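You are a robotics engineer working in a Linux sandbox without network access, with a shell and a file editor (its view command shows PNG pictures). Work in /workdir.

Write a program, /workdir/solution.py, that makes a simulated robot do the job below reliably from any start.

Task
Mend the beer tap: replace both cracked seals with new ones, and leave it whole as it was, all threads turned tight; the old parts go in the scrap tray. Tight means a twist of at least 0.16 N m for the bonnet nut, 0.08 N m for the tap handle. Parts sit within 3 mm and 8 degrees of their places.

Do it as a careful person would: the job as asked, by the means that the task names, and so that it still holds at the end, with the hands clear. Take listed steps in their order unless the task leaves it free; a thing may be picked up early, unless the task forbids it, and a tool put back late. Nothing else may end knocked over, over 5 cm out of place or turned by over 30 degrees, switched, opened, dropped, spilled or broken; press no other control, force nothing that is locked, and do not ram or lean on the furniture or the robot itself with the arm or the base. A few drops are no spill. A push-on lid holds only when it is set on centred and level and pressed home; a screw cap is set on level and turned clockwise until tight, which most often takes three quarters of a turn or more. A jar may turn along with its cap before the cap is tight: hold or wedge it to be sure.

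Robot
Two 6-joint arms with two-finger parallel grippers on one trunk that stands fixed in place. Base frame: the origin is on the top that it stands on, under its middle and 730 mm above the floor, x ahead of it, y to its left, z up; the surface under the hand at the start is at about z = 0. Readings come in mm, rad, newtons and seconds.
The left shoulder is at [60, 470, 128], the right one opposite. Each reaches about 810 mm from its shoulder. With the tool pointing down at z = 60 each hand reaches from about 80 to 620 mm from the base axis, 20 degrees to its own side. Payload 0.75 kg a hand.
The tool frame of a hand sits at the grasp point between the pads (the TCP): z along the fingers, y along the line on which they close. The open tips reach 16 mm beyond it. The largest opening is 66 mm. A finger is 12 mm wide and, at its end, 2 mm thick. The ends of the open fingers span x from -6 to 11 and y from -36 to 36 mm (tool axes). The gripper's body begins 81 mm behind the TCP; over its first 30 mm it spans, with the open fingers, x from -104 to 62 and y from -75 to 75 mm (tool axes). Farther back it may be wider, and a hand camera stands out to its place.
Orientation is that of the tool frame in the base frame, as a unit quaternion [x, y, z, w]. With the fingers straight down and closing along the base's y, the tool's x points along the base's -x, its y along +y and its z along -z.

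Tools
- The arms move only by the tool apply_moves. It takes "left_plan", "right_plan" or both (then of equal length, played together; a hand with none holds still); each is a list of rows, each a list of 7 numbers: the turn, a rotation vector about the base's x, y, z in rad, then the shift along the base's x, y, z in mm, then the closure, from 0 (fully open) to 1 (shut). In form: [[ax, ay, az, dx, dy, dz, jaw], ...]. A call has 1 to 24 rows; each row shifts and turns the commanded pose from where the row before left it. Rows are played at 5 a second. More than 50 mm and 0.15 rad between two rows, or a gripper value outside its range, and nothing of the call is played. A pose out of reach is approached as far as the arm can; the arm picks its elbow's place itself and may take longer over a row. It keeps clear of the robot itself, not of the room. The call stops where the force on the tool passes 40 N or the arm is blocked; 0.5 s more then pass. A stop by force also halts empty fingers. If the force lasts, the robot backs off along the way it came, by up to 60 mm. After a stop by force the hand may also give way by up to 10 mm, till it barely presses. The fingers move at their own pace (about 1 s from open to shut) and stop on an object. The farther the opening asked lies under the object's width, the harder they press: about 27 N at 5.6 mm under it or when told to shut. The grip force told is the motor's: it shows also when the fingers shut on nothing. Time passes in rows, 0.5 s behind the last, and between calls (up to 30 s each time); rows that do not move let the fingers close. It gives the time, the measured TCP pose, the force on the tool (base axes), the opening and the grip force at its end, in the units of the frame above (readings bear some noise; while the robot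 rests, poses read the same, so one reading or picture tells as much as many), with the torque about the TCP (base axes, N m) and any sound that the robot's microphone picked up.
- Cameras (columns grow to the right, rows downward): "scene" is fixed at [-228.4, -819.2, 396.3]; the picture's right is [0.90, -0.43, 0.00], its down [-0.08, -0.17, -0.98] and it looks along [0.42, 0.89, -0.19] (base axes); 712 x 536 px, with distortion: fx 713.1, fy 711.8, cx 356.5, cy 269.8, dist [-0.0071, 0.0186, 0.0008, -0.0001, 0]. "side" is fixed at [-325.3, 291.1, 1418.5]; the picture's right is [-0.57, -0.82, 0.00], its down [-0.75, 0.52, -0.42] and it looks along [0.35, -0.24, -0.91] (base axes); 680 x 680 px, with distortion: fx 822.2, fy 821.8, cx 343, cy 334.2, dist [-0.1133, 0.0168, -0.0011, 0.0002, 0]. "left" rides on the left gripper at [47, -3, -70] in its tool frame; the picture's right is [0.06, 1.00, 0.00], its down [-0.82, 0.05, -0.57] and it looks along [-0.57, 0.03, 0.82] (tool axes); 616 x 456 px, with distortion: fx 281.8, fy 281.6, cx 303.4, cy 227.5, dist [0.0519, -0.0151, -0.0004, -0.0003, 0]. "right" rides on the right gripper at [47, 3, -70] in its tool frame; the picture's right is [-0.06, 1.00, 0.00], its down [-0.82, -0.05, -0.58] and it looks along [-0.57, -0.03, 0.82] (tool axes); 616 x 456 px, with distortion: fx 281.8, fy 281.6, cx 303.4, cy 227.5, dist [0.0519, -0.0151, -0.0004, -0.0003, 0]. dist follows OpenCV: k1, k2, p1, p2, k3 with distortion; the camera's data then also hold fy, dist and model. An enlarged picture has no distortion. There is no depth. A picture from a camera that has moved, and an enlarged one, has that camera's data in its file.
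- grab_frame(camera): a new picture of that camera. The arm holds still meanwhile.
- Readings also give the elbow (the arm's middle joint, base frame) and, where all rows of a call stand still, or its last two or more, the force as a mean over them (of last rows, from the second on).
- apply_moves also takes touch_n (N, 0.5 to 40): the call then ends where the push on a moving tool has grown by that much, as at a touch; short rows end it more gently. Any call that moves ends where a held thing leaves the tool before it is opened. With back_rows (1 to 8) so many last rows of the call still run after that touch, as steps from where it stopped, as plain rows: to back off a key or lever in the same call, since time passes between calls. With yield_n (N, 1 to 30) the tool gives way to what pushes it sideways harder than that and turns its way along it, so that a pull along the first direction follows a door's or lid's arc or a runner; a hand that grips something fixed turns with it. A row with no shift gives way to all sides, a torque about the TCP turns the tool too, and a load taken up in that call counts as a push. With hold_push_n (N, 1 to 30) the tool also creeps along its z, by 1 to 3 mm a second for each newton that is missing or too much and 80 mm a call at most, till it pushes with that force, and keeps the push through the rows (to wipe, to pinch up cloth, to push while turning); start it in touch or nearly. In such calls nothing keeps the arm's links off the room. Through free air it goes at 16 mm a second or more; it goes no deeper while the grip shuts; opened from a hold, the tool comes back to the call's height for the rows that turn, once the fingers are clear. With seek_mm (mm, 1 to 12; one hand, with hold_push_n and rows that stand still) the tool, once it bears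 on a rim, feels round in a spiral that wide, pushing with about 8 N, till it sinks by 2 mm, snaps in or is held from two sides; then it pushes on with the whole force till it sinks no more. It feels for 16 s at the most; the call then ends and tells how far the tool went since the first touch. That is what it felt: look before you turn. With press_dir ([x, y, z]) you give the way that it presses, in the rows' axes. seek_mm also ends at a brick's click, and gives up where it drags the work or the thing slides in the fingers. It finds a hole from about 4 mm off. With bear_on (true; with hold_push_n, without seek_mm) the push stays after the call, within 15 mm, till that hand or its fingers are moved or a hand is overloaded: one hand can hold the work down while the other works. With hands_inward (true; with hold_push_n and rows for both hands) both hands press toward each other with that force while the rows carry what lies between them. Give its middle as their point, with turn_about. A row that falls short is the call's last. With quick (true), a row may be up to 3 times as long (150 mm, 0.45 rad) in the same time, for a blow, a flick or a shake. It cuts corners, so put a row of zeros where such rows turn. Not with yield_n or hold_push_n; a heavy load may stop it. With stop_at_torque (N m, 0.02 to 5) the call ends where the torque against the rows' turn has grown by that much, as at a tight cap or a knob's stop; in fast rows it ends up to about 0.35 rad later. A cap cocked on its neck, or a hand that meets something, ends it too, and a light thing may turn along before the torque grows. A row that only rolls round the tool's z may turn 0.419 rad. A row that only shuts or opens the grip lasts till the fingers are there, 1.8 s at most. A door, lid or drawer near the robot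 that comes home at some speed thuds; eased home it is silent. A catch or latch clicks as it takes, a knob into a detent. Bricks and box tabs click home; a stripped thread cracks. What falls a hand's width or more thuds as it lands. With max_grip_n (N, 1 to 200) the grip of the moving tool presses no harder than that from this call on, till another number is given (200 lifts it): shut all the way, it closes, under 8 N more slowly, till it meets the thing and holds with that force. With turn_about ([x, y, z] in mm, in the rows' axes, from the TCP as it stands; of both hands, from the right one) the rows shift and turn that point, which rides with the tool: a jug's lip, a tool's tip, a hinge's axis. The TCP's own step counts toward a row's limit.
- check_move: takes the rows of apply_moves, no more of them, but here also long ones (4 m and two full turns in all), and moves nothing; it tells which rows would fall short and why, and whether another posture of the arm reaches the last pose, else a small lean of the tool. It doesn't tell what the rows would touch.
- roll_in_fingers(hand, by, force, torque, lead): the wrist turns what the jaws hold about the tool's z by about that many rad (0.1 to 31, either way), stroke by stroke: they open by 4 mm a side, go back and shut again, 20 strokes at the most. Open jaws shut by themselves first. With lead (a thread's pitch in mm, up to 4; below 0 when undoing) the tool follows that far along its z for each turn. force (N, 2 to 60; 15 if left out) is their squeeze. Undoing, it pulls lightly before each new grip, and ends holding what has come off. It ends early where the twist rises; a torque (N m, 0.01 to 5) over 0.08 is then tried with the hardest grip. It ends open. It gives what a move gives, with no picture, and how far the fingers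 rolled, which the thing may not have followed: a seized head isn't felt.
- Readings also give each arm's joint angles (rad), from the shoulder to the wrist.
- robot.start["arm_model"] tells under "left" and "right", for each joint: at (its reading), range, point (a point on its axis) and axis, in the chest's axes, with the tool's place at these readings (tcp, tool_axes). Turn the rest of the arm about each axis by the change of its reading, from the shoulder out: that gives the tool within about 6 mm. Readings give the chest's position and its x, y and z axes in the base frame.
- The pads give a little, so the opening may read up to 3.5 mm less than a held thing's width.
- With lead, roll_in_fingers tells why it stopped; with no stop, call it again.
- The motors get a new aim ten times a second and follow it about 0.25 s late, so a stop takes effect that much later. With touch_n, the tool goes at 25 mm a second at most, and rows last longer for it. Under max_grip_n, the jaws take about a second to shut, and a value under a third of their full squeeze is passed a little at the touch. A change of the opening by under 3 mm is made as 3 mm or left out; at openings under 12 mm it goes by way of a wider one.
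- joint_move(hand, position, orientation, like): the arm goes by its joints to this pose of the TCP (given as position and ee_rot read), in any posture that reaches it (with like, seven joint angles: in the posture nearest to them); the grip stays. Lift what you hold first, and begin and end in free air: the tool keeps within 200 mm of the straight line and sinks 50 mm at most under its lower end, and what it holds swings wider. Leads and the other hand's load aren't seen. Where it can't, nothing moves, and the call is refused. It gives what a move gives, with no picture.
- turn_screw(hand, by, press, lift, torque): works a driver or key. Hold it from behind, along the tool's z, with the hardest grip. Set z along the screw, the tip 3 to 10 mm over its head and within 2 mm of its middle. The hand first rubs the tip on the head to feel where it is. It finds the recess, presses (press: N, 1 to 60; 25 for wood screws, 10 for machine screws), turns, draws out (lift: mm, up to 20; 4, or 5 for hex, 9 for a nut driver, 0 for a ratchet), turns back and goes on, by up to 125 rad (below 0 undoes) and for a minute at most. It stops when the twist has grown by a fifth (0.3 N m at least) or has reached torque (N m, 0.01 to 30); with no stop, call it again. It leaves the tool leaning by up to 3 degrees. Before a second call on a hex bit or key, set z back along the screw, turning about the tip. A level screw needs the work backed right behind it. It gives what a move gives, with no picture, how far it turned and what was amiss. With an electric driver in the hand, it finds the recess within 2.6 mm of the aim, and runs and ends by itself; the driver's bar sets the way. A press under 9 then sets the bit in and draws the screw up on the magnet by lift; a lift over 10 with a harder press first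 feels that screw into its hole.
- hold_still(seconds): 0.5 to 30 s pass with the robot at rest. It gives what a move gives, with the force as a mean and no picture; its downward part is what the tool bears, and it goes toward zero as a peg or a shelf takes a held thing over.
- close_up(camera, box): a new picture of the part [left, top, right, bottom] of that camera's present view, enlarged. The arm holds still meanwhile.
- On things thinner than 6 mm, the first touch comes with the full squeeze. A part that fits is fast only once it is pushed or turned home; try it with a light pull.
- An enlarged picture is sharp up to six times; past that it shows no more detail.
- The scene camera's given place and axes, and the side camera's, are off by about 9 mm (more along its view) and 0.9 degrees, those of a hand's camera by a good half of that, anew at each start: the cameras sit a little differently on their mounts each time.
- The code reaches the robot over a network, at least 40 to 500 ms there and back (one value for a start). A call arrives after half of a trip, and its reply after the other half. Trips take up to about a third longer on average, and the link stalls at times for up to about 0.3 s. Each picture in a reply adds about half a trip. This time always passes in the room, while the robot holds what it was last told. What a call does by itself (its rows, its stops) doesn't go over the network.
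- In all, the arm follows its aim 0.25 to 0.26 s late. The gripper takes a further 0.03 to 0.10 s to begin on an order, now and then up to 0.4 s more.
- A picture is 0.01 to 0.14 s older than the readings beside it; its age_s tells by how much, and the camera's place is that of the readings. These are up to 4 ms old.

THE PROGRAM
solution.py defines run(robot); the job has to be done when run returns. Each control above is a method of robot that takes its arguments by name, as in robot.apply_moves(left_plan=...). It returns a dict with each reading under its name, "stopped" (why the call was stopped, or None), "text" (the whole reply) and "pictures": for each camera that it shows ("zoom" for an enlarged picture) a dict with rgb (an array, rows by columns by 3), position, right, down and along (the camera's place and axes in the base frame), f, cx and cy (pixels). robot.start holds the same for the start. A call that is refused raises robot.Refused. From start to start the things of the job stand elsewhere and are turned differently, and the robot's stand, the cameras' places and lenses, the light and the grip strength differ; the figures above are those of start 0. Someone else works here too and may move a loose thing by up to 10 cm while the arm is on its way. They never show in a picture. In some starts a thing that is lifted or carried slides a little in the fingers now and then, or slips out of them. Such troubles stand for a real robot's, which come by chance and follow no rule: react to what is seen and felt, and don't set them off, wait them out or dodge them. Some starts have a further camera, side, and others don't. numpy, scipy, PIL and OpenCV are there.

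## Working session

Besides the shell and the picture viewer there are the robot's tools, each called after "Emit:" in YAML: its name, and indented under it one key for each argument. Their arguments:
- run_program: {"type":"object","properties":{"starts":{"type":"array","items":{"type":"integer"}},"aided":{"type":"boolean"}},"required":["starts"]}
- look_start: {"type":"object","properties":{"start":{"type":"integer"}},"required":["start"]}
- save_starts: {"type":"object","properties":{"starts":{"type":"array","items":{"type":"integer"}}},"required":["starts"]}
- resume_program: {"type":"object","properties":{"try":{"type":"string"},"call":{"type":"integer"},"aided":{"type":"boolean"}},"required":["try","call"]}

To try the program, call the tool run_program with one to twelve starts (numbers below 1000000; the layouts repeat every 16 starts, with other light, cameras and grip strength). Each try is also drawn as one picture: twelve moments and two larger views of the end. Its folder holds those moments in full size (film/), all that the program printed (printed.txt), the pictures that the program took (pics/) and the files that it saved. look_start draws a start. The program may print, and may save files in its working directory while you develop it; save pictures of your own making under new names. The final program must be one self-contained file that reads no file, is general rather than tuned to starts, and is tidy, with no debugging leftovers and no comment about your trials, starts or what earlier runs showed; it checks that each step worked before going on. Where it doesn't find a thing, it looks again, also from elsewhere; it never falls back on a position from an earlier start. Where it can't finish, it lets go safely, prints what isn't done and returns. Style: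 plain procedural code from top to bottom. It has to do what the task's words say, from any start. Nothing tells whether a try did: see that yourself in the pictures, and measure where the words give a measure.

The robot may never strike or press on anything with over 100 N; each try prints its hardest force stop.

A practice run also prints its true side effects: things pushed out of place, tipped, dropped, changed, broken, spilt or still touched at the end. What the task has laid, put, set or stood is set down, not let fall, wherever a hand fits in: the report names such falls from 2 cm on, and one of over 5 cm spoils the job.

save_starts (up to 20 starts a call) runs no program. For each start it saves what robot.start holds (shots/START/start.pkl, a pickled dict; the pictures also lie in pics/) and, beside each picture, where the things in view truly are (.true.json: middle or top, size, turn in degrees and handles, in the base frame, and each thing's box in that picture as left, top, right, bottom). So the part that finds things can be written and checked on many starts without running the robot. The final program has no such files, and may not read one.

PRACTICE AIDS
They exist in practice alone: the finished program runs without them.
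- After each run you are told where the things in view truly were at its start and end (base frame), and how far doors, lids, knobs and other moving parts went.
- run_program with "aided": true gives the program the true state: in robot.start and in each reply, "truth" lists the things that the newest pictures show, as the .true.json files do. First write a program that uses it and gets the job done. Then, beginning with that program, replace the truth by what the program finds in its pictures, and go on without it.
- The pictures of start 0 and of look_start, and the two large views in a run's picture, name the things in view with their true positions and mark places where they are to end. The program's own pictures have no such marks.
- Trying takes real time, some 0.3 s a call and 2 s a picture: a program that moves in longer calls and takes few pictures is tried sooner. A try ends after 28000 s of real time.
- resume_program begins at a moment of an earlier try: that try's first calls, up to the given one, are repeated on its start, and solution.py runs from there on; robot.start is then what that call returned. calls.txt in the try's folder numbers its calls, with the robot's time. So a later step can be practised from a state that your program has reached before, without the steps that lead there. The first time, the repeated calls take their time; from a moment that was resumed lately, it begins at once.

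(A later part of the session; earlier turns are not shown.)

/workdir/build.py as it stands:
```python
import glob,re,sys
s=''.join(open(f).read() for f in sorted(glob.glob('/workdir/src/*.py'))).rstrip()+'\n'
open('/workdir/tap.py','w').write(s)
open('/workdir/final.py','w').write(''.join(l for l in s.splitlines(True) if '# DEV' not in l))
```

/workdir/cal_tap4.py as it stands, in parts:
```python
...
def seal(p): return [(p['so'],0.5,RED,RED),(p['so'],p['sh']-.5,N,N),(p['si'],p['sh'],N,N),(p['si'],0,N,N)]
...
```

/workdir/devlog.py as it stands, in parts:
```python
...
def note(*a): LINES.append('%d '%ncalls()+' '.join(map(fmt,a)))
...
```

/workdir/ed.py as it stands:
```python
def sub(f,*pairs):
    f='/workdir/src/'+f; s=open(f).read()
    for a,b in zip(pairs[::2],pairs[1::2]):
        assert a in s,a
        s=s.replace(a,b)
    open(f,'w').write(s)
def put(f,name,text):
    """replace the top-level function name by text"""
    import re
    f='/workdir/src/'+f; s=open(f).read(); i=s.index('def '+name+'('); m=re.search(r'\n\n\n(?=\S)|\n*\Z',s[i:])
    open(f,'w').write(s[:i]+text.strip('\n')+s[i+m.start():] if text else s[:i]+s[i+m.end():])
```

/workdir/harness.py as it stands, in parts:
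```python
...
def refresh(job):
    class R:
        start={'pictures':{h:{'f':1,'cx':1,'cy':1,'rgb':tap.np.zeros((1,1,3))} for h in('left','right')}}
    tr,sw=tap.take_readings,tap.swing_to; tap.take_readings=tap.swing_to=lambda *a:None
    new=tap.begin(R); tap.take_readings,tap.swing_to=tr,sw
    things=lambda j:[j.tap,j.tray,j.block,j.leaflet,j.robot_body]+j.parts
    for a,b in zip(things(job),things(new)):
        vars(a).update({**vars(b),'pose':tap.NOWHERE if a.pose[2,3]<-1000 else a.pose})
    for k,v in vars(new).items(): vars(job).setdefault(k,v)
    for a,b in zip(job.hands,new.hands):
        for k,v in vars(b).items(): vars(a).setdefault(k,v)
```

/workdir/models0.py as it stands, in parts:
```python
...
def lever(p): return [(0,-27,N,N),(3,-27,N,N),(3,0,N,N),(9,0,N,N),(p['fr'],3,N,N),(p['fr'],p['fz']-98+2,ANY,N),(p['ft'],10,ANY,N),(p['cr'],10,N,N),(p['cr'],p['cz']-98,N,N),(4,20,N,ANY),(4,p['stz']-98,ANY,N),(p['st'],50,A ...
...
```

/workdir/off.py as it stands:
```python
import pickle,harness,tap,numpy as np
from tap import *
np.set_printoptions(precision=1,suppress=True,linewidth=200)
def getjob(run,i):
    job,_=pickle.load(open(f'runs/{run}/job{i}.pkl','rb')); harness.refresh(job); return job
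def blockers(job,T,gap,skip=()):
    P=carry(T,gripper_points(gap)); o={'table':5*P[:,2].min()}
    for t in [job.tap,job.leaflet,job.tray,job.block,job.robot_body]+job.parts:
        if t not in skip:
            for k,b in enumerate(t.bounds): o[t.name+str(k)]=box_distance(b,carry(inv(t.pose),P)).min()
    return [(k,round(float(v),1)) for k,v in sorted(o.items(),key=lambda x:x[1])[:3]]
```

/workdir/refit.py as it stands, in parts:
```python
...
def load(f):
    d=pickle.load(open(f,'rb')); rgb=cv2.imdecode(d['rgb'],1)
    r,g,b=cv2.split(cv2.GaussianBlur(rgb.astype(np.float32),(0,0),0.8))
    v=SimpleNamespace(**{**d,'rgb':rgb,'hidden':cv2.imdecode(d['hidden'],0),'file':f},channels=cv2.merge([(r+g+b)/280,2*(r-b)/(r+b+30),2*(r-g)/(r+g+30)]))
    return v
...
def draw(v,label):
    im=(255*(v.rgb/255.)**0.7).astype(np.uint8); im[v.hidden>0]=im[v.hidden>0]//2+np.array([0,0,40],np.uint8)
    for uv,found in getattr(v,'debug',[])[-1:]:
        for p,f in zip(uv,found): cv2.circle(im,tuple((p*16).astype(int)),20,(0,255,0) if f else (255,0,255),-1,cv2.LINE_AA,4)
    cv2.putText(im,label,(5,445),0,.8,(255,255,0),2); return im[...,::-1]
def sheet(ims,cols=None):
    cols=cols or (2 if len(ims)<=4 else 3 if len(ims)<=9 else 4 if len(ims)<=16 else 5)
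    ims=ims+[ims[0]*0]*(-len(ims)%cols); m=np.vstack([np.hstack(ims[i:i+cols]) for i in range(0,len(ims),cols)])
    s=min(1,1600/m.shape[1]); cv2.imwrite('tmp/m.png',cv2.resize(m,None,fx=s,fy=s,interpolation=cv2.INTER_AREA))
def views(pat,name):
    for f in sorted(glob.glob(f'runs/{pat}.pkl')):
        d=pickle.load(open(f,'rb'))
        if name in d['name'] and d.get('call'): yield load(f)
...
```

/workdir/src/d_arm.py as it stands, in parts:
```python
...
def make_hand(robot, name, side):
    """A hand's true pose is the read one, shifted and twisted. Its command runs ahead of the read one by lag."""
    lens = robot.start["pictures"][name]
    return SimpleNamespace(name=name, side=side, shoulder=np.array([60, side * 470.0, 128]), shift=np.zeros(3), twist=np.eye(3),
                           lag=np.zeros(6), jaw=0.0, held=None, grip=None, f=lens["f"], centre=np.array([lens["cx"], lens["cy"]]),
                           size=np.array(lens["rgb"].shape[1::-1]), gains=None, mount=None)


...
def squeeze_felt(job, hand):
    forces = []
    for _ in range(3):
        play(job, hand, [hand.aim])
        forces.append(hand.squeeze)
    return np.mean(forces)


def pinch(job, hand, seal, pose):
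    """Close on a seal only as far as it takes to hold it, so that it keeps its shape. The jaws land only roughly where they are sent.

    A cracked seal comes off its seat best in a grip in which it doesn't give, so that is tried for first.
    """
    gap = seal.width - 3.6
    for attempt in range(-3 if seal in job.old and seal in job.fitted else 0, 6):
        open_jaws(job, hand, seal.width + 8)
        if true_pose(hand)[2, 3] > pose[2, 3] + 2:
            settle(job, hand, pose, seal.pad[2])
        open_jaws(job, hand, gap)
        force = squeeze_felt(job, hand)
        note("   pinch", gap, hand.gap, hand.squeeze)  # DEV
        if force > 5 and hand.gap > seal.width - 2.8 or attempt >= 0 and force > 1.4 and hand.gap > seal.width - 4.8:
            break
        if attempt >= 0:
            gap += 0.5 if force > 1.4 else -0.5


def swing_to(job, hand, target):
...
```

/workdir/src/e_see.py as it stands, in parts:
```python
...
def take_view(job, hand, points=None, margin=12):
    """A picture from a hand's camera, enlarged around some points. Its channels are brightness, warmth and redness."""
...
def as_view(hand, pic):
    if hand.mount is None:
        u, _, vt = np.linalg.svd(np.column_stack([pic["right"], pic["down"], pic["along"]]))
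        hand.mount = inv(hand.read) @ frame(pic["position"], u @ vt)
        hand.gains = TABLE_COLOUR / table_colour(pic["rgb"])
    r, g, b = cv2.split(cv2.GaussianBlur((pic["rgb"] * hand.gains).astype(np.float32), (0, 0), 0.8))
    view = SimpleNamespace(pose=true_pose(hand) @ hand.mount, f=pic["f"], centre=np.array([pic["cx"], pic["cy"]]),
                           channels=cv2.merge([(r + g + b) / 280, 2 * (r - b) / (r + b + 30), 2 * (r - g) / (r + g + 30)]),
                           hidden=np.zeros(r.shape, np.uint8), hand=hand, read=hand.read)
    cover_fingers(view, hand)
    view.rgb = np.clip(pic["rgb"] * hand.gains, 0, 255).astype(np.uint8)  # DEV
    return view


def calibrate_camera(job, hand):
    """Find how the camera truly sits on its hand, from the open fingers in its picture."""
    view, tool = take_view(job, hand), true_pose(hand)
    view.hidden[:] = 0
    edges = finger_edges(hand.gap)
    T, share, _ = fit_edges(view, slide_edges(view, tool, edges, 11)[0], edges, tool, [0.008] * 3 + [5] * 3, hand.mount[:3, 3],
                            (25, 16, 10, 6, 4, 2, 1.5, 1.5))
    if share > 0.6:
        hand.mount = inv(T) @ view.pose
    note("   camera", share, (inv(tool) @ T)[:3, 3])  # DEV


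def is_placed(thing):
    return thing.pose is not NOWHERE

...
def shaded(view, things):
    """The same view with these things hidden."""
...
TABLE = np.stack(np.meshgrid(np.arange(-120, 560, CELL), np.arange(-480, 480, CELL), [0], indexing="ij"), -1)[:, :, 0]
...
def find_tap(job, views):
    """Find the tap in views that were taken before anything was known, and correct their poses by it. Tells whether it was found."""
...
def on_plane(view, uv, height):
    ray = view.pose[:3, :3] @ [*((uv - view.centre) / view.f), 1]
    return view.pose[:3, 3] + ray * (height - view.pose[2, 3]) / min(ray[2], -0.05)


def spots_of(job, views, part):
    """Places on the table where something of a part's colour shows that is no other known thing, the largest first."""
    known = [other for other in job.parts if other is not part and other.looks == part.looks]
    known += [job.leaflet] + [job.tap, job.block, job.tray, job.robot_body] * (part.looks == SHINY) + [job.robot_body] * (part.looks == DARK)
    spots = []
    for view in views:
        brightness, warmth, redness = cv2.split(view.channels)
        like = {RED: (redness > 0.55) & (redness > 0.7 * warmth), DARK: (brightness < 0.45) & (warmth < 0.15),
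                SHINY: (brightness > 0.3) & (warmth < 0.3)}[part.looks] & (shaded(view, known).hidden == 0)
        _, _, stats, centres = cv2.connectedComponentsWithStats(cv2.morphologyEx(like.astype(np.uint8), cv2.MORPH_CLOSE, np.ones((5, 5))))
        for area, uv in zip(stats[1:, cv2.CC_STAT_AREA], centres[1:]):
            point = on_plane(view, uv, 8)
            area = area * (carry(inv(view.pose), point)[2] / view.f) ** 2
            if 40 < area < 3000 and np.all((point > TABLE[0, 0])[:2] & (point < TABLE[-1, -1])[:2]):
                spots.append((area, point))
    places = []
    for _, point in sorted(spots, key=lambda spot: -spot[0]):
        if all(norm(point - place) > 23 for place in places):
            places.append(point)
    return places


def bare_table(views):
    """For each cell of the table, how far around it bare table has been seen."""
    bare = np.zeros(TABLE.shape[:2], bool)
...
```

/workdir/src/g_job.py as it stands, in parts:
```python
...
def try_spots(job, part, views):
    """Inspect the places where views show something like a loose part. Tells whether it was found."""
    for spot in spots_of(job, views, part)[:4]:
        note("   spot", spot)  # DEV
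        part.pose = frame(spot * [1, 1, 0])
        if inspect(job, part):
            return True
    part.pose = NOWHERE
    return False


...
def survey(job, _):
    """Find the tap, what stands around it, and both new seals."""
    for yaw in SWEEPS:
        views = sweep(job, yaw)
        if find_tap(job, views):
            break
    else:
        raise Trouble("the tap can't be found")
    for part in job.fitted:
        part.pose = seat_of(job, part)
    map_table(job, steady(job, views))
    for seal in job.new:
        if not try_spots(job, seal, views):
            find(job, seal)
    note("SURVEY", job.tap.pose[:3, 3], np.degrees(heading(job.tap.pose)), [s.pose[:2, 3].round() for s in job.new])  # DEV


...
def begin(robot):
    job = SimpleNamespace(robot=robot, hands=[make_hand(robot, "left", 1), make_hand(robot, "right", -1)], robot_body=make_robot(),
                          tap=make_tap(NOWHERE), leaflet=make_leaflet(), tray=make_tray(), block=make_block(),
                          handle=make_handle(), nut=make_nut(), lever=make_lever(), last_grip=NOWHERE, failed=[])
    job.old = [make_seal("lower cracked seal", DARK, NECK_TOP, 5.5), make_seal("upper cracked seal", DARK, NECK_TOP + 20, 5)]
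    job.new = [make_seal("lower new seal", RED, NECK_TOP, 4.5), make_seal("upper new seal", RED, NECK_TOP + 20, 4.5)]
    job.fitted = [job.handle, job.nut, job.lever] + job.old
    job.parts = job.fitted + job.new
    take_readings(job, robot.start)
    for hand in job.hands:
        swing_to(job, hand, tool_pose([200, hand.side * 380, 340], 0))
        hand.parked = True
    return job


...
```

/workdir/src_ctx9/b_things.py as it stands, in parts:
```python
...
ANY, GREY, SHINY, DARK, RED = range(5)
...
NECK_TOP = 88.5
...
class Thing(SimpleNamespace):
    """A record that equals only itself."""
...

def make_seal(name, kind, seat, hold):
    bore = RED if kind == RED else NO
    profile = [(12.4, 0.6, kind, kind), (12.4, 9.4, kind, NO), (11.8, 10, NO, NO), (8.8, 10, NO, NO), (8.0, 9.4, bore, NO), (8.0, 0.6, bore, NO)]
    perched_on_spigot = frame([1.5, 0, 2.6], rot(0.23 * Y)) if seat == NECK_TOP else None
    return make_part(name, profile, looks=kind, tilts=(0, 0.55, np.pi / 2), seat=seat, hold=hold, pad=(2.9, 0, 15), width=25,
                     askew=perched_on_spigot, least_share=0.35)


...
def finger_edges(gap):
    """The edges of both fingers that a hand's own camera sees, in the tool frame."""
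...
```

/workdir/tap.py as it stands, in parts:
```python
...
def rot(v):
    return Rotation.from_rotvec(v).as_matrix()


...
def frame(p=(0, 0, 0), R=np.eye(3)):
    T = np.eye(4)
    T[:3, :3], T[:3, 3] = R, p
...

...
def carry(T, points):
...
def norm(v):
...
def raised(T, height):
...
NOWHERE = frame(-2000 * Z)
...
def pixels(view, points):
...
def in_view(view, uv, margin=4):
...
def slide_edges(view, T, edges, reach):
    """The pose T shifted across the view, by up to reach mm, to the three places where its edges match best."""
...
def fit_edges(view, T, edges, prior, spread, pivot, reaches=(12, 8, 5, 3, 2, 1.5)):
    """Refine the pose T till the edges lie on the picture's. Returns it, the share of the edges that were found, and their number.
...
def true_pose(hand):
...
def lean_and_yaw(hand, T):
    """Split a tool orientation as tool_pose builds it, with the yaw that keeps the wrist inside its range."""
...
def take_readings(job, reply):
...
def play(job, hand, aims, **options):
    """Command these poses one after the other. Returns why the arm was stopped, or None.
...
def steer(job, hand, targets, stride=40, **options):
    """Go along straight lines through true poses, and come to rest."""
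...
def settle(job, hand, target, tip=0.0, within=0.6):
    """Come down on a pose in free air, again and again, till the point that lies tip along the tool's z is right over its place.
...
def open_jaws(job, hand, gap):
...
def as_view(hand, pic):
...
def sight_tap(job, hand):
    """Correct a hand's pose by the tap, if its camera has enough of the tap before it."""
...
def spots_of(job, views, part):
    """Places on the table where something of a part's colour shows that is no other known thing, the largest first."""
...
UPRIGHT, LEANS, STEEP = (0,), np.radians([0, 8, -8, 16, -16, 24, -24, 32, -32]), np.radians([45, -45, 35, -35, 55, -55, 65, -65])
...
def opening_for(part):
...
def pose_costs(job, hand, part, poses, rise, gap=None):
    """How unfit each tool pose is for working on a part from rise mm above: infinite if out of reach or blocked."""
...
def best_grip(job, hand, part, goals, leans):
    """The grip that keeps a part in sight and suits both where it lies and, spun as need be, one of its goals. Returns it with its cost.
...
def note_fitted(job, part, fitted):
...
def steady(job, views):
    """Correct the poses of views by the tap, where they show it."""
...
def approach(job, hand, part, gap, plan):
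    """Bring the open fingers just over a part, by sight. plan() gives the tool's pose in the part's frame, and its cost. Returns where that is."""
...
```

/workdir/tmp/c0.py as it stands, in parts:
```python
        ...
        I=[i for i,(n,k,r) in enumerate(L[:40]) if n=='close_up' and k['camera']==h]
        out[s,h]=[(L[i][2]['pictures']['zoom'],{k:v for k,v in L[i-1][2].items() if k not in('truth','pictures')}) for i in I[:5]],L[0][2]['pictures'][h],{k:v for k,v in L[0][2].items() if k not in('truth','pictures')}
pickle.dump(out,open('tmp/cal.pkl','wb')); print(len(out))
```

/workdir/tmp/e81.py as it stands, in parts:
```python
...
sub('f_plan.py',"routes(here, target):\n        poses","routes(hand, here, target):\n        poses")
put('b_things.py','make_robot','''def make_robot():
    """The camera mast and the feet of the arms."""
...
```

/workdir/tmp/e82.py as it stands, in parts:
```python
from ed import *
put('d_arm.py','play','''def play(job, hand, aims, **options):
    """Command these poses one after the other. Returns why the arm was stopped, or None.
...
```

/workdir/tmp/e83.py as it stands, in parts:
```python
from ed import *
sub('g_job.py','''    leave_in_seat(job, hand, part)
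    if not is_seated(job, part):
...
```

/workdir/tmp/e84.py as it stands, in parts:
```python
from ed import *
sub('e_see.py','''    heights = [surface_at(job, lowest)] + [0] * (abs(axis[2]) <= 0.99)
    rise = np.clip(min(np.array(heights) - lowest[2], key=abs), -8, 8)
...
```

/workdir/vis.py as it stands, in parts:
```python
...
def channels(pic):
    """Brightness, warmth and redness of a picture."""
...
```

```bash
cd /workdir && sed -i 's/L\[i-1\]\[2\].items()/[r for n,k,r in L[:i] if "left_position" in r][-1].items()/' tmp/c0.py && ./py tmp/c0.py && ./py tmp/c2.py; cat > tmp/s1.py <<'EOF'
from off import *
import dev,cv2
from refit import draw,sheet
def sweepviews(run,job,a,b,L=None):
    L=L or dev.load('runs/'+run); V=[]
    for i in range(a,b):
        n,k,r=L[i]
        if n=='close_up' and k['box'][2]-k['box'][0]>600:
            take_readings(job,L[i-1][2]); V.append(as_view(job.hands[k['camera']=='right'],r['pictures']['zoom']))
    return steady(job,V)
if __name__=='__main__':
    job=getjob('072_start74',6); job.old[0].pose=NOWHERE; note_fitted(job,job.old[0],False)
    V=sweepviews('072_start74',job,324,350); ims=[]
    for v in V:
        uv=pixels(v,np.array([265,-81,8.]))
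        b,w,r=cv2.split(v.channels)
        if in_view(v,uv):
            u,vv=uv.astype(int); c=v.channels[vv-12:vv+12,u-12:u+12].reshape(-1,3); print(c[np.argsort(c[:,0])[:60]].mean(0).round(2).tolist())
        v.debug=[]; im=draw(v,''); im=np.ascontiguousarray(im); im[(b<0.45)&(w<0.15)&(v.hidden==0)]=(0,255,255); ims.append(im)
    sheet(ims,3)
    print(spots_of(job,V,job.old[0]))
EOF
./py tmp/s1.py
```

```text
94
('4', 'right') 0.92 [ 2.6 -1.7 -5.1] 6 | 1.0 [ 2.6 -1.8 -5.1] 5 0.4
('8', 'right') 0.94 [ 2.1  2.9 -9.5] 6 | 1.0 [ 2.1  2.9 -9.5] 8 0.3
('11', 'left') 0.97 [1.7 2.2 0.2] 7 | 1.0 [1.7 2.2 0.2] 9 0.4
('7', 'left') 0.93 [ 0.2  5.2 -0.4] 9 | 0.99 [ 0.2  5.2 -0.5] 10 0.3
('14', 'right') 0.88 [ 5.3 -0.9 -0. ] 7 | 1.0 [ 5.3 -0.9  0. ] 9 0.3
('23', 'left') 0.92 [ 3.  -1.6 -2.8] 6 | 1.0 [ 3.  -1.6 -2.9] 8 0.4
('23', 'right') 0.91 [-1.2 -0.3  2.8] 9 | 1.0 [-1.2 -0.3  2.8] 8 0.3
('16', 'right') 0.97 [-3.1  4.9  7. ] 9 | 1.0 [-3.1  4.9  7. ] 9 0.3
('17', 'left') 0.92 [-1.5 -5.4 -3.1] 9 | 1.0 [-1.5 -5.4 -3.1] 7 0.4
('24', 'left') 0.92 [ 2.8  4.9 -6.5] 6 | 1.0 [ 2.8  4.8 -6.5] 5 0.3
('34', 'left') 0.95 [-3.5 -2.6 -7.6] 8 | 1.0 [-3.4 -2.6 -7.7] 7 0.2
('40', 'left') 0.97 [-6.2  2.6  9.2] 6 | 1.0 [-6.2  2.6  9.2] 8 0.2
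('40', 'right') 0.97 [ 0.6 -1.6 -4.4] 7 | 1.0 [ 0.6 -1.6 -4.4] 6 0.4
('36', 'right') 0.91 [ 2.3 -2.2 -8.6] 5 | 1.0 [ 2.3 -2.2 -8.6] 4 0.4
('41', 'right') 0.97 [ 9.9 -2.8 -6.8] 6 | 1.0 [ 9.9 -2.8 -6.8] 6 0.3
('49', 'left') 0.92 [ 0.1 -2.4  3.8] 8 | 1.0 [ 0.1 -2.5  3.7] 9 0.3
('62', 'right') 0.93 [ 6.  -1.1 -4.2] 3 | 1.0 [ 6.  -1.1 -4.2] 5 0.3
('63', 'left') 0.92 [ 6.6 -2.5 -7.8] 5 | 1.0 [ 6.6 -2.5 -7.9] 4 0.3
('65', 'left') 0.93 [ 0.  -4.5  4.7] 8 | 1.0 [ 0.  -4.5  4.7] 9 0.3
[ 0.98  1.   -0.01  0.    0.04  0.21 -0.38 -1.1 ]
[0.03 0.   0.01 0.01 0.03 4.25 3.22 5.48]
[  0.88   0.99  -0.05  -0.03  -0.03 -12.7   -6.4  -13.12]
[ 1.    1.    0.02  0.05  0.16 10.49  6.29 11.74]
[0.09000000357627869, 0.25999999046325684, 0.2199999988079071]
[0.07000000029802322, 0.33000001311302185, 0.23999999463558197]
[0.23999999463558197, 0.3700000047683716, 0.2800000011920929]
[0.1899999976158142, 0.41999998688697815, 0.33000001311302185]
[0.10000000149011612, 0.47999998927116394, 0.33000001311302185]
[nan, nan, nan]
[array([ 410.81, -342.98,    8.  ]), array([ 492.91, -333.47,    8.  ]), array([143.53, 180.6 ,   8.  ]), array([230.06, 183.31,   8.  ]), array([324.49, 177.71,   8.  ]), array([57.66, 16.43,  8.  ]), array([412.07, 174.2 ,   8.  ]), array([276.72, 107.14,   8.  ]), array([276.74,  18.76,   8.  ]), array([56.64, 60.46,  8.  ]), array([301.71,  20.58,   8.  ]), array([270.46, -78.61,   8.  ]), array([292.98, -70.03,   8.  ]), array([266.68,  85.28,   8.  ]), array([340.12,  81.71,   8.  ]), array([340.76,  29.69,   8.  ]), array([301.76, 109.24,   8.  ])]/workdir/tmp/s1.py:18: RuntimeWarning: Mean of empty slice.
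  u,vv=uv.astype(int); c=v.channels[vv-12:vv+12,u-12:u+12].reshape(-1,3); print(c[np.argsort(c[:,0])[:60]].mean(0).round(2).tolist())
numpy/_core/_methods.py:136: RuntimeWarning: invalid value encountered in divide
  ret = um.true_divide(
```

View /workdir/tmp/m.png

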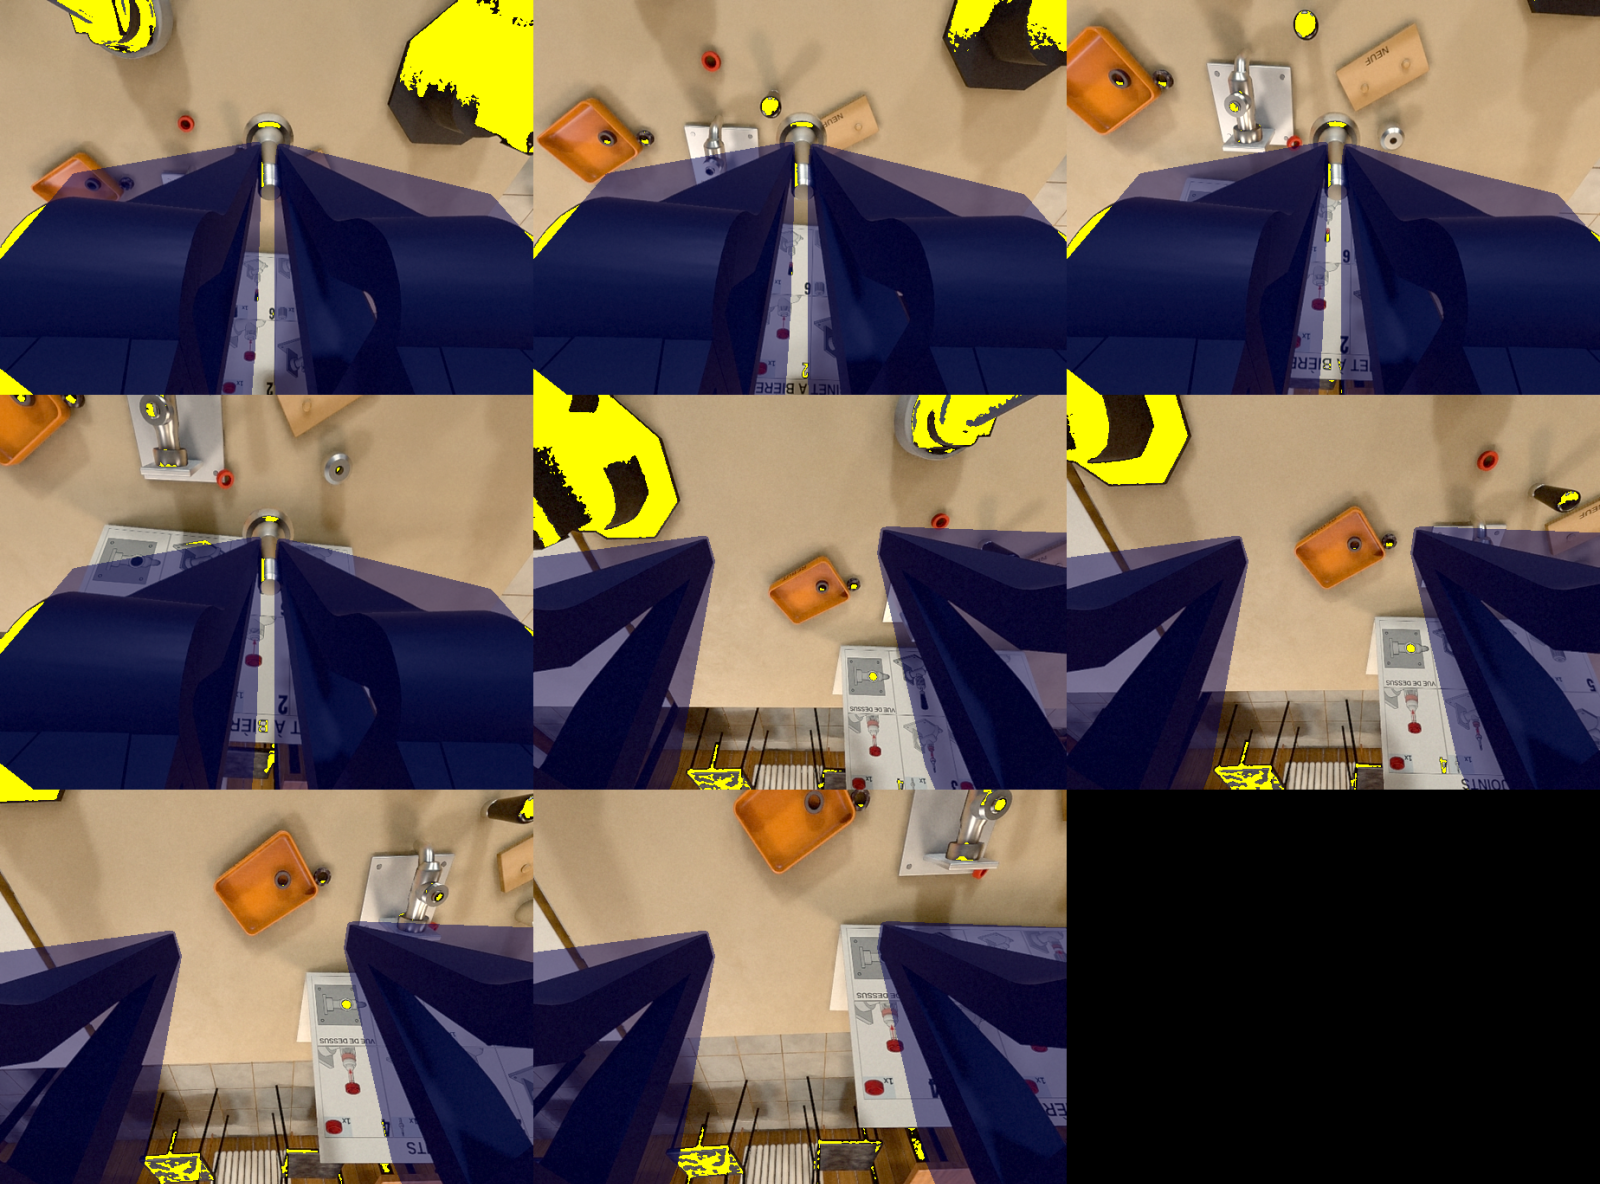

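```bash
cd /workdir && cat > tmp/x1.py <<'EOF'
import tap,harness
from tap import *
def extra(job):
    hand=job.hands[1]; part=job.old[0]
    pose = approach(job, hand, part, opening_for(part), lambda: best_grip(job, hand, part, [], LEANS))
    for spin in (0,22,45,68):
        P=frame(part.pose[:3,3])@frame(R=rot(np.radians(spin)*Z))@frame(-part.pose[:3,3])@pose
        if np.isinf(pose_costs(job,hand,part,[P],20)[0]): P=frame(part.pose[:3,3])@frame(R=rot(-np.radians(spin)*Z))@frame(-part.pose[:3,3])@pose
        steer(job,hand,[raised(P,20)],15); settle(job,hand,raised(P,10),15,2); sight_tap(job,hand)
        for dz in (1,-1,-3):
            settle(job, hand, raised(P,dz), part.pad[2]); o=[]
            for rep in range(5):
                open_jaws(job,hand,33); open_jaws(job,hand,21.8); play(job,hand,[hand.aim])
                o.append('%.1f/%.0f(%+.1f)'%(hand.gap,hand.squeeze,true_pose(hand)[2,3]-P[2,3]))
            open_jaws(job,hand,40)
            print(round(np.degrees(lean_and_yaw(hand,P)[1])),dz,*o)
EOF
cat > solution.py <<'EOF'
import sys; sys.path[:0]=['/workdir','/workdir/tmp']
import harness,x1
def run(robot): harness.run(robot,6,6,'068_start*',x1.extra)
EOF
```

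```text
(no output)
```

Emit:
resume_program:
  try: "068_start36"
  call: 258
  aided: true

```text
start 36: the program ran to its end; ended at 849 s after 258 calls; force stops 0; side effects: tap lever is still touched; picture: runs/073_start36/film.png
truly, at the start (base frame, mm): new seal middle [279.0, 222.0, 5.0], turned -170.0 degrees; tap lever middle [175.0, -50.0, 109.0], turned -90.0 degrees; new seal middle [255.0, 141.0, 5.0], turned -134.0 degrees; bonnet nut middle [175.0, -50.0, 103.0], turned -90.0 degrees; tap handle middle [175.0, -50.0, 175.0], turned -90.0 degrees; tap scrap top [128.0, -266.0, 4.0], turned -89.0 degrees; leaflet middle [409.0, -106.0, 133.0], turned -88.0 degrees; scrap tray middle [128.0, -266.0, 13.0], turned -89.0 degrees
truly, at the end (base frame, mm): new seal middle [279.0, 222.0, 5.0], turned -170.0 degrees; tap lever middle [223.0, 356.0, 179.0], turned 173.0 degrees; new seal middle [255.0, 141.0, 5.0], turned -134.0 degrees; bonnet nut middle [101.0, -147.0, 20.0], turned -133.0 degrees; tap handle middle [236.0, -167.0, 35.0], turned -164.0 degrees; cracked seal middle [175.0, -50.0, 93.0], turned -120.0 degrees; cracked seal middle [131.0, -240.0, 9.0], turned -108.0 degrees; tap scrap top [128.0, -266.0, 4.0], turned -89.0 degrees; spares block middle [174.0, 163.0, 8.0], turned -92.0 degrees; leaflet middle [409.0, -106.0, 133.0], turned -88.0 degrees; scrap tray middle [128.0, -266.0, 13.0], turned -89.0 degrees
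resumed 068_start36 6 0.5
2 1 21.8/2(-0.2) 23.4/13(-0.6) 20.8/2(-0.9) 22.4/0(-1.0) 21.8/1(-1.3)
2 -1 21.8/1(-2.7) 22.1/0(-3.0) 20.5/2(-3.2) 22.7/8(-3.5) 22.7/8(-3.4)
2 -3 22.7/9(-4.2) 22.7/9(-4.3) 22.7/8(-4.1) 22.1/33(-4.2) 26.9/32(-4.4)
24 1 20.8/5(+1.2) 20.2/6(+0.7) 21.8/2(+0.6) 20.8/3(-0.0) 20.8/2(-0.3)
24 -1 22.1/32(-1.2) 22.7/7(-2.7) 22.7/7(-3.5) 22.7/7(-3.9) 22.7/7(-4.5)
24 -3 22.1/32(-3.8) 22.7/9(-3.9) 22.7/7(-4.2) 22.7/9(-4.4) 22.7/7(-3.6)
-43 1 21.1/4(-0.2) 24.0/16(-0.5) 20.8/6(-1.0) 20.8/3(-1.4) 23.0/12(-1.4)
-43 -1 23.4/10(-2.3) 21.8/2(-3.0) 22.1/32(-3.1) 20.5/2(-3.9) 21.8/1(-3.6)
-43 -3 22.7/9(-4.4) 26.9/32(-5.1) 26.9/32(-5.4) 26.9/32(-5.6) 26.9/32(-5.9)
70 1 20.8/4(+0.1) 24.0/17(-0.1) 24.0/16(-0.1) 21.1/3(-0.3) 21.1/3(-0.4)
70 -1 24.0/16(-2.0) 24.0/18(-2.0) 24.0/17(-2.5) 24.0/16(-3.1) 24.0/16(-3.3)
70 -3 24.0/15(-3.6) 24.0/17(-3.8) 24.0/16(-3.8) 25.0/23(-5.0) 25.0/26(-5.1)
done 516
```

Emit:
resume_program:
  try: "068_start49"
  call: 252
  aided: true

```text
start 49: the program ran to its end; ended at 839 s after 247 calls; force stops 0; side effects: tap lever is still touched; picture: runs/074_start49/film.png
truly, at the start (base frame, mm): new seal middle [215.0, 105.0, 5.0], turned 67.0 degrees; tap lever middle [125.0, 0.0, 109.0], turned -90.0 degrees; new seal middle [203.0, -21.0, 13.0], turned -179.0 degrees; bonnet nut middle [125.0, 0.0, 103.0], turned -90.0 degrees; tap handle middle [125.0, 0.0, 175.0], turned -90.0 degrees; tap scrap top [190.0, -241.0, 4.0], turned -59.0 degrees; leaflet middle [411.0, 43.0, 133.0], turned -89.0 degrees; scrap tray middle [190.0, -241.0, 13.0], turned -59.0 degrees; spares block middle [201.0, 243.0, 8.0], turned -68.0 degrees
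truly, at the end (base frame, mm): new seal middle [215.0, 105.0, 5.0], turned 67.0 degrees; tap lever middle [234.0, 357.0, 170.0], turned 7.0 degrees; new seal middle [203.0, -21.0, 13.0], turned -179.0 degrees; bonnet nut middle [247.0, -164.0, 20.0], turned -134.0 degrees; tap handle middle [111.0, -145.0, 35.0], turned -171.0 degrees; cracked seal middle [124.0, 0.0, 93.0], turned -85.0 degrees; cracked seal middle [176.0, -221.0, 9.0], turned -94.0 degrees; tap scrap top [190.0, -241.0, 4.0], turned -59.0 degrees; spares block middle [201.0, 243.0, 8.0], turned -68.0 degrees; scrap tray middle [190.0, -241.0, 13.0], turned -59.0 degrees; leaflet middle [411.0, 43.0, 133.0], turned -89.0 degrees
resumed 068_start49 6 0.5
-2 1 22.4/1(-1.8) 21.8/1(-2.3) 24.3/10(-2.5) 24.1/12(-2.8) 22.4/1(-2.9)
-2 -1 23.0/4(-2.2) 21.9/1(-2.6) 20.6/1(-2.8) 23.0/4(-3.1) 23.0/4(-3.2)
-2 -3 23.0/3(-4.0) 23.0/5(-4.2) 23.0/3(-4.4) 23.0/4(-4.9) 22.3/26(-5.0)
20 1 21.1/2(-0.6) 20.7/3(-0.8) 24.0/11(-0.8) 21.1/1(-0.7) 20.9/1(-1.0)
20 -1 23.0/0(-2.0) 20.6/2(-2.1) 22.8/3(-2.1) 20.6/2(-2.3) 21.8/0(-2.3)
20 -3 22.3/1(-2.7) 23.0/4(-2.8) 23.0/4(-3.0) 21.9/1(-3.3) 20.4/3(-3.5)
-47 1 22.1/2(+2.6) 21.8/3(+1.6) 24.1/11(+1.5) 21.2/2(+0.8) 21.2/3(+0.9)
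-47 -1 21.9/2(-1.7) 23.8/10(-2.1) 23.5/8(-2.2) 22.1/1(-3.1) 20.9/2(-3.2)
-47 -3 23.1/8(-4.0) 23.0/6(-4.2) 23.0/4(-4.4) 23.0/3(-4.5) 22.4/2(-4.8)
66 1 21.6/2(-1.0) 22.3/2(-1.1) 24.3/12(-1.2) 21.2/3(-1.1) 22.1/2(-1.2)
66 -1 21.1/4(-2.3) 21.1/4(-2.8) 24.3/11(-4.3) 24.1/12(-4.4) 24.1/12(-4.6)
66 -3 24.1/10(-3.9) 24.0/11(-4.5) 22.8/6(-4.8) 23.5/7(-4.7) 23.3/8(-4.7)
done 499
```

```bash
cd /workdir && cat > tmp/e85.py <<'EOF'
from ed import *
put('e_see.py','calibrate_camera','''def calibrate_camera(job, hand):
    """Find how the camera truly sits on its hand, from the open fingers in its picture. Tells whether they were made out."""
    view, tool = take_view(job, hand), true_pose(hand)
    view.hidden[:] = 0
    edges = finger_edges(hand.gap)
    starts = [T for farther in (-16, -8, 0, 8, 16) for T in slide_edges(view, frame(farther * view.pose[:3, 2]) @ tool, edges, 16)]
    fits = [fit_edges(view, T, edges, tool, [0.008] * 3 + [6] * 3, hand.mount[:3, 3], (16, 10, 6, 4, 2, 1.5, 1.5)) for T in starts]
    T, share, _ = max(fits, key=lambda fit: fit[1])
    note("   camera", share, (inv(tool) @ T)[:3, 3])  # DEV
    if share < 0.85:
        return False
    hand.mount = inv(T) @ view.pose
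    return True
''')
put('e_see.py','spots_of','''def spots_of(job, views, part):
    """Places on the table where something of a part's colour shows that is no other known thing; first where most views show it in its size."""
    known = [job.leaflet] + [other for other in job.parts if other is not part and (part.looks != RED or other.looks == RED)]
    if part.looks == DARK:
        known += [job.robot_body, Thing(pose=job.tap.pose, bounds=job.tap.bounds[1:])]
    if part.looks == SHINY:
        known += [job.robot_body, job.tap, job.block, job.tray]
    size, spots = part.width * max(part.width, np.ptp(part.bounds[0][:, 2])), []
    for view in views:
        brightness, warmth, redness = cv2.split(view.channels)
        like = {RED: (redness > 0.55) & (redness > 0.7 * warmth), DARK: (brightness < 0.5) & (redness < 0.55),
                SHINY: (brightness > 0.3) & (warmth < 0.3)}[part.looks] & (shaded(view, known).hidden == 0)
        _, _, stats, centres = cv2.connectedComponentsWithStats(cv2.morphologyEx(like.astype(np.uint8), cv2.MORPH_CLOSE, np.ones((5, 5))))
        for area, uv in zip(stats[1:, cv2.CC_STAT_AREA], centres[1:]):
            point = on_plane(view, uv, 8)
            area = area * (carry(inv(view.pose), point)[2] / view.f) ** 2
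            if 40 < area < 5 * size and np.all((point > TABLE[0, 0])[:2] & (point < TABLE[-1, -1])[:2]):
                spots.append((min(area / size, size / area), point))
    places = []
    for _, point in sorted(spots, key=lambda spot: -spot[0] - sum(likeness for likeness, other in spots if norm(other - spot[1]) < 16)):
        if all(norm(point - place) > 23 for place in places):
            places.append(point)
    return places
''')
sub('d_arm.py','gains=None, mount=None)','gains=None, mount=None, calibrated=False)')
put('d_arm.py','pinch','''def pinch(job, hand, seal, pose):
    """Close on a seal only as far as it takes to hold it, so that it keeps its shape. The jaws land only roughly where they are sent.

    A cracked seal comes off its seat best in a grip in which it hardly gives, so that is tried for first.
    """
    gap = seal.width - 3.6
    for attempt in range(-8 if seal in job.old and seal in job.fitted else 0, 6):
        open_jaws(job, hand, seal.width + 8)
        if not -2.5 < true_pose(hand)[2, 3] - pose[2, 3] < 1:
            settle(job, hand, pose, seal.pad[2])
        open_jaws(job, hand, gap)
        force, give = squeeze_felt(job, hand), seal.width - hand.gap
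        note("   pinch", gap, hand.gap, force, true_pose(hand)[2, 3] - pose[2, 3])  # DEV
        holds = force > 3 and give < 2.6 if attempt < 0 else force > 1.4 and give < 4.8
        if holds and give > -0.3 and true_pose(hand)[2, 3] - pose[2, 3] < 1.8:
            break
        if attempt >= 0 and not holds:
            gap += 0.5 if force > 1.4 else -0.5
''')
sub('b_things.py','def make_seal(name, kind, seat, hold):','def make_seal(name, kind, seat):','seat=seat, hold=hold, pad','seat=seat, hold=4.5, pad')
sub('g_job.py','NECK_TOP, 5.5), make_seal("upper cracked seal", DARK, NECK_TOP + 20, 5)]','NECK_TOP), make_seal("upper cracked seal", DARK, NECK_TOP + 20)]',
'NECK_TOP, 4.5), make_seal("upper new seal", RED, NECK_TOP + 20, 4.5)]','NECK_TOP), make_seal("upper new seal", RED, NECK_TOP + 20)]',
'''            if hand.mount is None:
                calibrate_camera(job, hand)
            views.append(take_view(job, hand))
''','''            hand.calibrated = hand.calibrated or calibrate_camera(job, hand)
            views.append(shaded(take_view(job, hand), [hand.held] if hand.held else []))
''','        if find_tap(job, views):','        if all(hand.calibrated for hand in job.hands) and find_tap(job, views):',
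'spots_of(job, views, part)[:4]','spots_of(job, views, part)[:5]')
sub('../harness.py',"        for k,v in vars(b).items(): vars(a).setdefault(k,v)","        for k,v in vars(b).items(): vars(a).setdefault(k,v)\n        a.calibrated=True")
EOF
cat ed.py; ./py tmp/e85.py && ./go.sh && cat > tmp/s2.py <<'EOF'
from s1 import *
import glob,os
L=dev.load('runs/072_start74')
job=getjob('072_start74',6); job.old[0].pose=NOWHERE; note_fitted(job,job.old[0],False)
for a in (324,375,420):
  V=sweepviews('072_start74',job,a,a+45 if a>324 else 350,L)[:8]
  for v in V:
    if v.hand.name=='left':
        job.lever.pose=v.pose@inv(v.hand.mount)@inv(v.hand.grip); v.hidden=shaded(v,[job.lever]).hidden
  print(len(V))
  for p in (job.old[0],job.old[1],job.handle,job.nut,*job.new):
    old=job.old[0].pose
    if p is not job.old[0]: job.old[0].pose=frame([265,-81,0])
    print(p.name,p.pose[:2,3].round(),np.array(spots_of(job,V,p)[:5])[:,:2].round().tolist()); job.old[0].pose=old
EOF
./py tmp/s2.py
```

```text
def sub(f,*pairs):
    f='/workdir/src/'+f; s=open(f).read()
    for a,b in zip(pairs[::2],pairs[1::2]):
        assert a in s,a
        s=s.replace(a,b)
    open(f,'w').write(s)
def put(f,name,text):
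    """replace the top-level function name by text"""
    import re
    f='/workdir/src/'+f; s=open(f).read(); i=s.index('def '+name+'('); m=re.search(r'\n\n\n(?=\S)|\n*\Z',s[i:])
    open(f,'w').write(s[:i]+text.strip('\n')+s[i+m.start():] if text else s[:i]+s[i+m.end():])
8
lower cracked seal [-0. -0.] [[273.0, -75.0], [425.0, 62.0], [234.0, 181.0], [60.0, 37.0], [53.0, -354.0]]
upper cracked seal [ 268. -144.] [[284.0, -139.0], [425.0, 62.0], [234.0, 181.0], [60.0, 37.0], [295.0, -71.0]]
tap handle [190. 140.] [[223.0, 177.0], [190.0, 164.0], [491.0, -331.0], [408.0, -341.0], [423.0, 67.0]]
bonnet nut [330. 270.] [[517.0, -361.0], [430.0, -365.0], [330.0, 271.0], [63.0, 24.0], [382.0, 10.0]]
lower new seal [148.  50.] [[165.0, 52.0], [272.0, -138.0], [305.0, -93.0]]
upper new seal [354. 110.] [[354.0, 112.0], [172.0, 64.0], [272.0, -138.0], [305.0, -93.0]]
7
lower cracked seal [-0. -0.] [[266.0, -78.0], [427.0, 61.0], [-73.0, -304.0], [223.0, -171.0], [431.0, 86.0]]
upper cracked seal [ 268. -144.] [[270.0, -135.0], [427.0, 61.0], [-73.0, -304.0], [223.0, -171.0], [431.0, 86.0]]
tap handle [190. 140.] [[197.0, 173.0], [-73.0, -304.0], [175.0, 127.0], [208.0, 139.0], [427.0, 61.0]]
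bonnet nut [330. 270.] [[343.0, 299.0], [339.0, 268.0], [-101.0, -293.0], [-102.0, 81.0], [-113.0, -83.0]]
lower new seal [148.  50.] [[148.0, 50.0], [267.0, -138.0]]
upper new seal [354. 110.] [[357.0, 112.0], [267.0, -138.0]]
7
lower cracked seal [-0. -0.] [[426.0, 74.0], [269.0, -66.0], [69.0, -346.0], [274.0, -115.0]]
upper cracked seal [ 268. -144.] [[426.0, 74.0], [271.0, -54.0], [274.0, -115.0], [69.0, -346.0], [266.0, -138.0]]
tap handle [190. 140.] [[184.0, 139.0], [422.0, 66.0], [69.0, -346.0], [271.0, -54.0], [274.0, -115.0]]
bonnet nut [330. 270.] [[-106.0, 372.0], [333.0, 271.0], [262.0, -54.0]]
lower new seal [148.  50.] [[270.0, -115.0], [294.0, -71.0]]
upper new seal [354. 110.] [[355.0, 112.0], [270.0, -115.0], [294.0, -71.0]]
```

```bash
cd /workdir && ls && wc -l src/*.py final.py && cat go.sh && cat tmp/s1.py && cat tmp/s2.py
```

```text
__pycache__
ba0.py
build.py
cal_data.py
cal_fing.py
cal_he.py
cal_tap.py
cal_tap2.py
cal_tap3.py
cal_tap4.py
dev.py
devlog.py
dq.py
ed.py
final.py
fits.py
fs.py
go.sh
harness.py
he0.py
lay.py
lg.py
mc.py
models0.py
models1.py
mont.py
nt.sh
off.py
pics
py
raw.py
refit.py
runs
shots
slides.py
solution.py
src
src_ctx4
src_ctx5
src_ctx6
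src_ctx8
src_ctx9
start0
t_E.py
t_E2.py
t_fing.py
t_he.py
t_map.py
t_map2.py
t_map3.py
t_scale.py
t_tap.py
tap.py
tmp
undef.py
vis.py
    86 src/a_geom.py
   183 src/b_things.py
   111 src/c_edges.py
   186 src/d_arm.py
   403 src/e_see.py
   177 src/f_plan.py
   641 src/g_job.py
  1742 final.py
  3529 total
#!/bin/bash
# go.sh [first last resume]
python build.py
cat > solution.py <<EOT
import sys; sys.path.insert(0,'/workdir')
import harness
def run(robot): harness.run(robot,${1:-0},${2:-99},${3:+'$3'})
EOT
if [ -n "$3" ]; then python -c "
import pickle,tap,glob
for f in sorted(glob.glob('runs/$3/job$1.pkl')): print(f,'call',pickle.load(open(f,'rb'))[1])"; fi
from off import *
import dev,cv2
from refit import draw,sheet
def sweepviews(run,job,a,b,L=None):
    L=L or dev.load('runs/'+run); V=[]
    for i in range(a,b):
        n,k,r=L[i]
        if n=='close_up' and k['box'][2]-k['box'][0]>600:
            take_readings(job,L[i-1][2]); V.append(as_view(job.hands[k['camera']=='right'],r['pictures']['zoom']))
    return steady(job,V)
if __name__=='__main__':
    job=getjob('072_start74',6); job.old[0].pose=NOWHERE; note_fitted(job,job.old[0],False)
    V=sweepviews('072_start74',job,324,350); ims=[]
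    for v in V:
        uv=pixels(v,np.array([265,-81,8.]))
        b,w,r=cv2.split(v.channels)
        if in_view(v,uv):
            u,vv=uv.astype(int); c=v.channels[vv-12:vv+12,u-12:u+12].reshape(-1,3); print(c[np.argsort(c[:,0])[:60]].mean(0).round(2).tolist())
        v.debug=[]; im=draw(v,''); im=np.ascontiguousarray(im); im[(b<0.45)&(w<0.15)&(v.hidden==0)]=(0,255,255); ims.append(im)
    sheet(ims,3)
    print(spots_of(job,V,job.old[0]))
from s1 import *
import glob,os
L=dev.load('runs/072_start74')
job=getjob('072_start74',6); job.old[0].pose=NOWHERE; note_fitted(job,job.old[0],False)
for a in (324,375,420):
  V=sweepviews('072_start74',job,a,a+45 if a>324 else 350,L)[:8]
  for v in V:
    if v.hand.name=='left':
        job.lever.pose=v.pose@inv(v.hand.mount)@inv(v.hand.grip); v.hidden=shaded(v,[job.lever]).hidden
  print(len(V))
  for p in (job.old[0],job.old[1],job.handle,job.nut,*job.new):
    old=job.old[0].pose
    if p is not job.old[0]: job.old[0].pose=frame([265,-81,0])
    print(p.name,p.pose[:2,3].round(),np.array(spots_of(job,V,p)[:5])[:,:2].round().tolist()); job.old[0].pose=old
```

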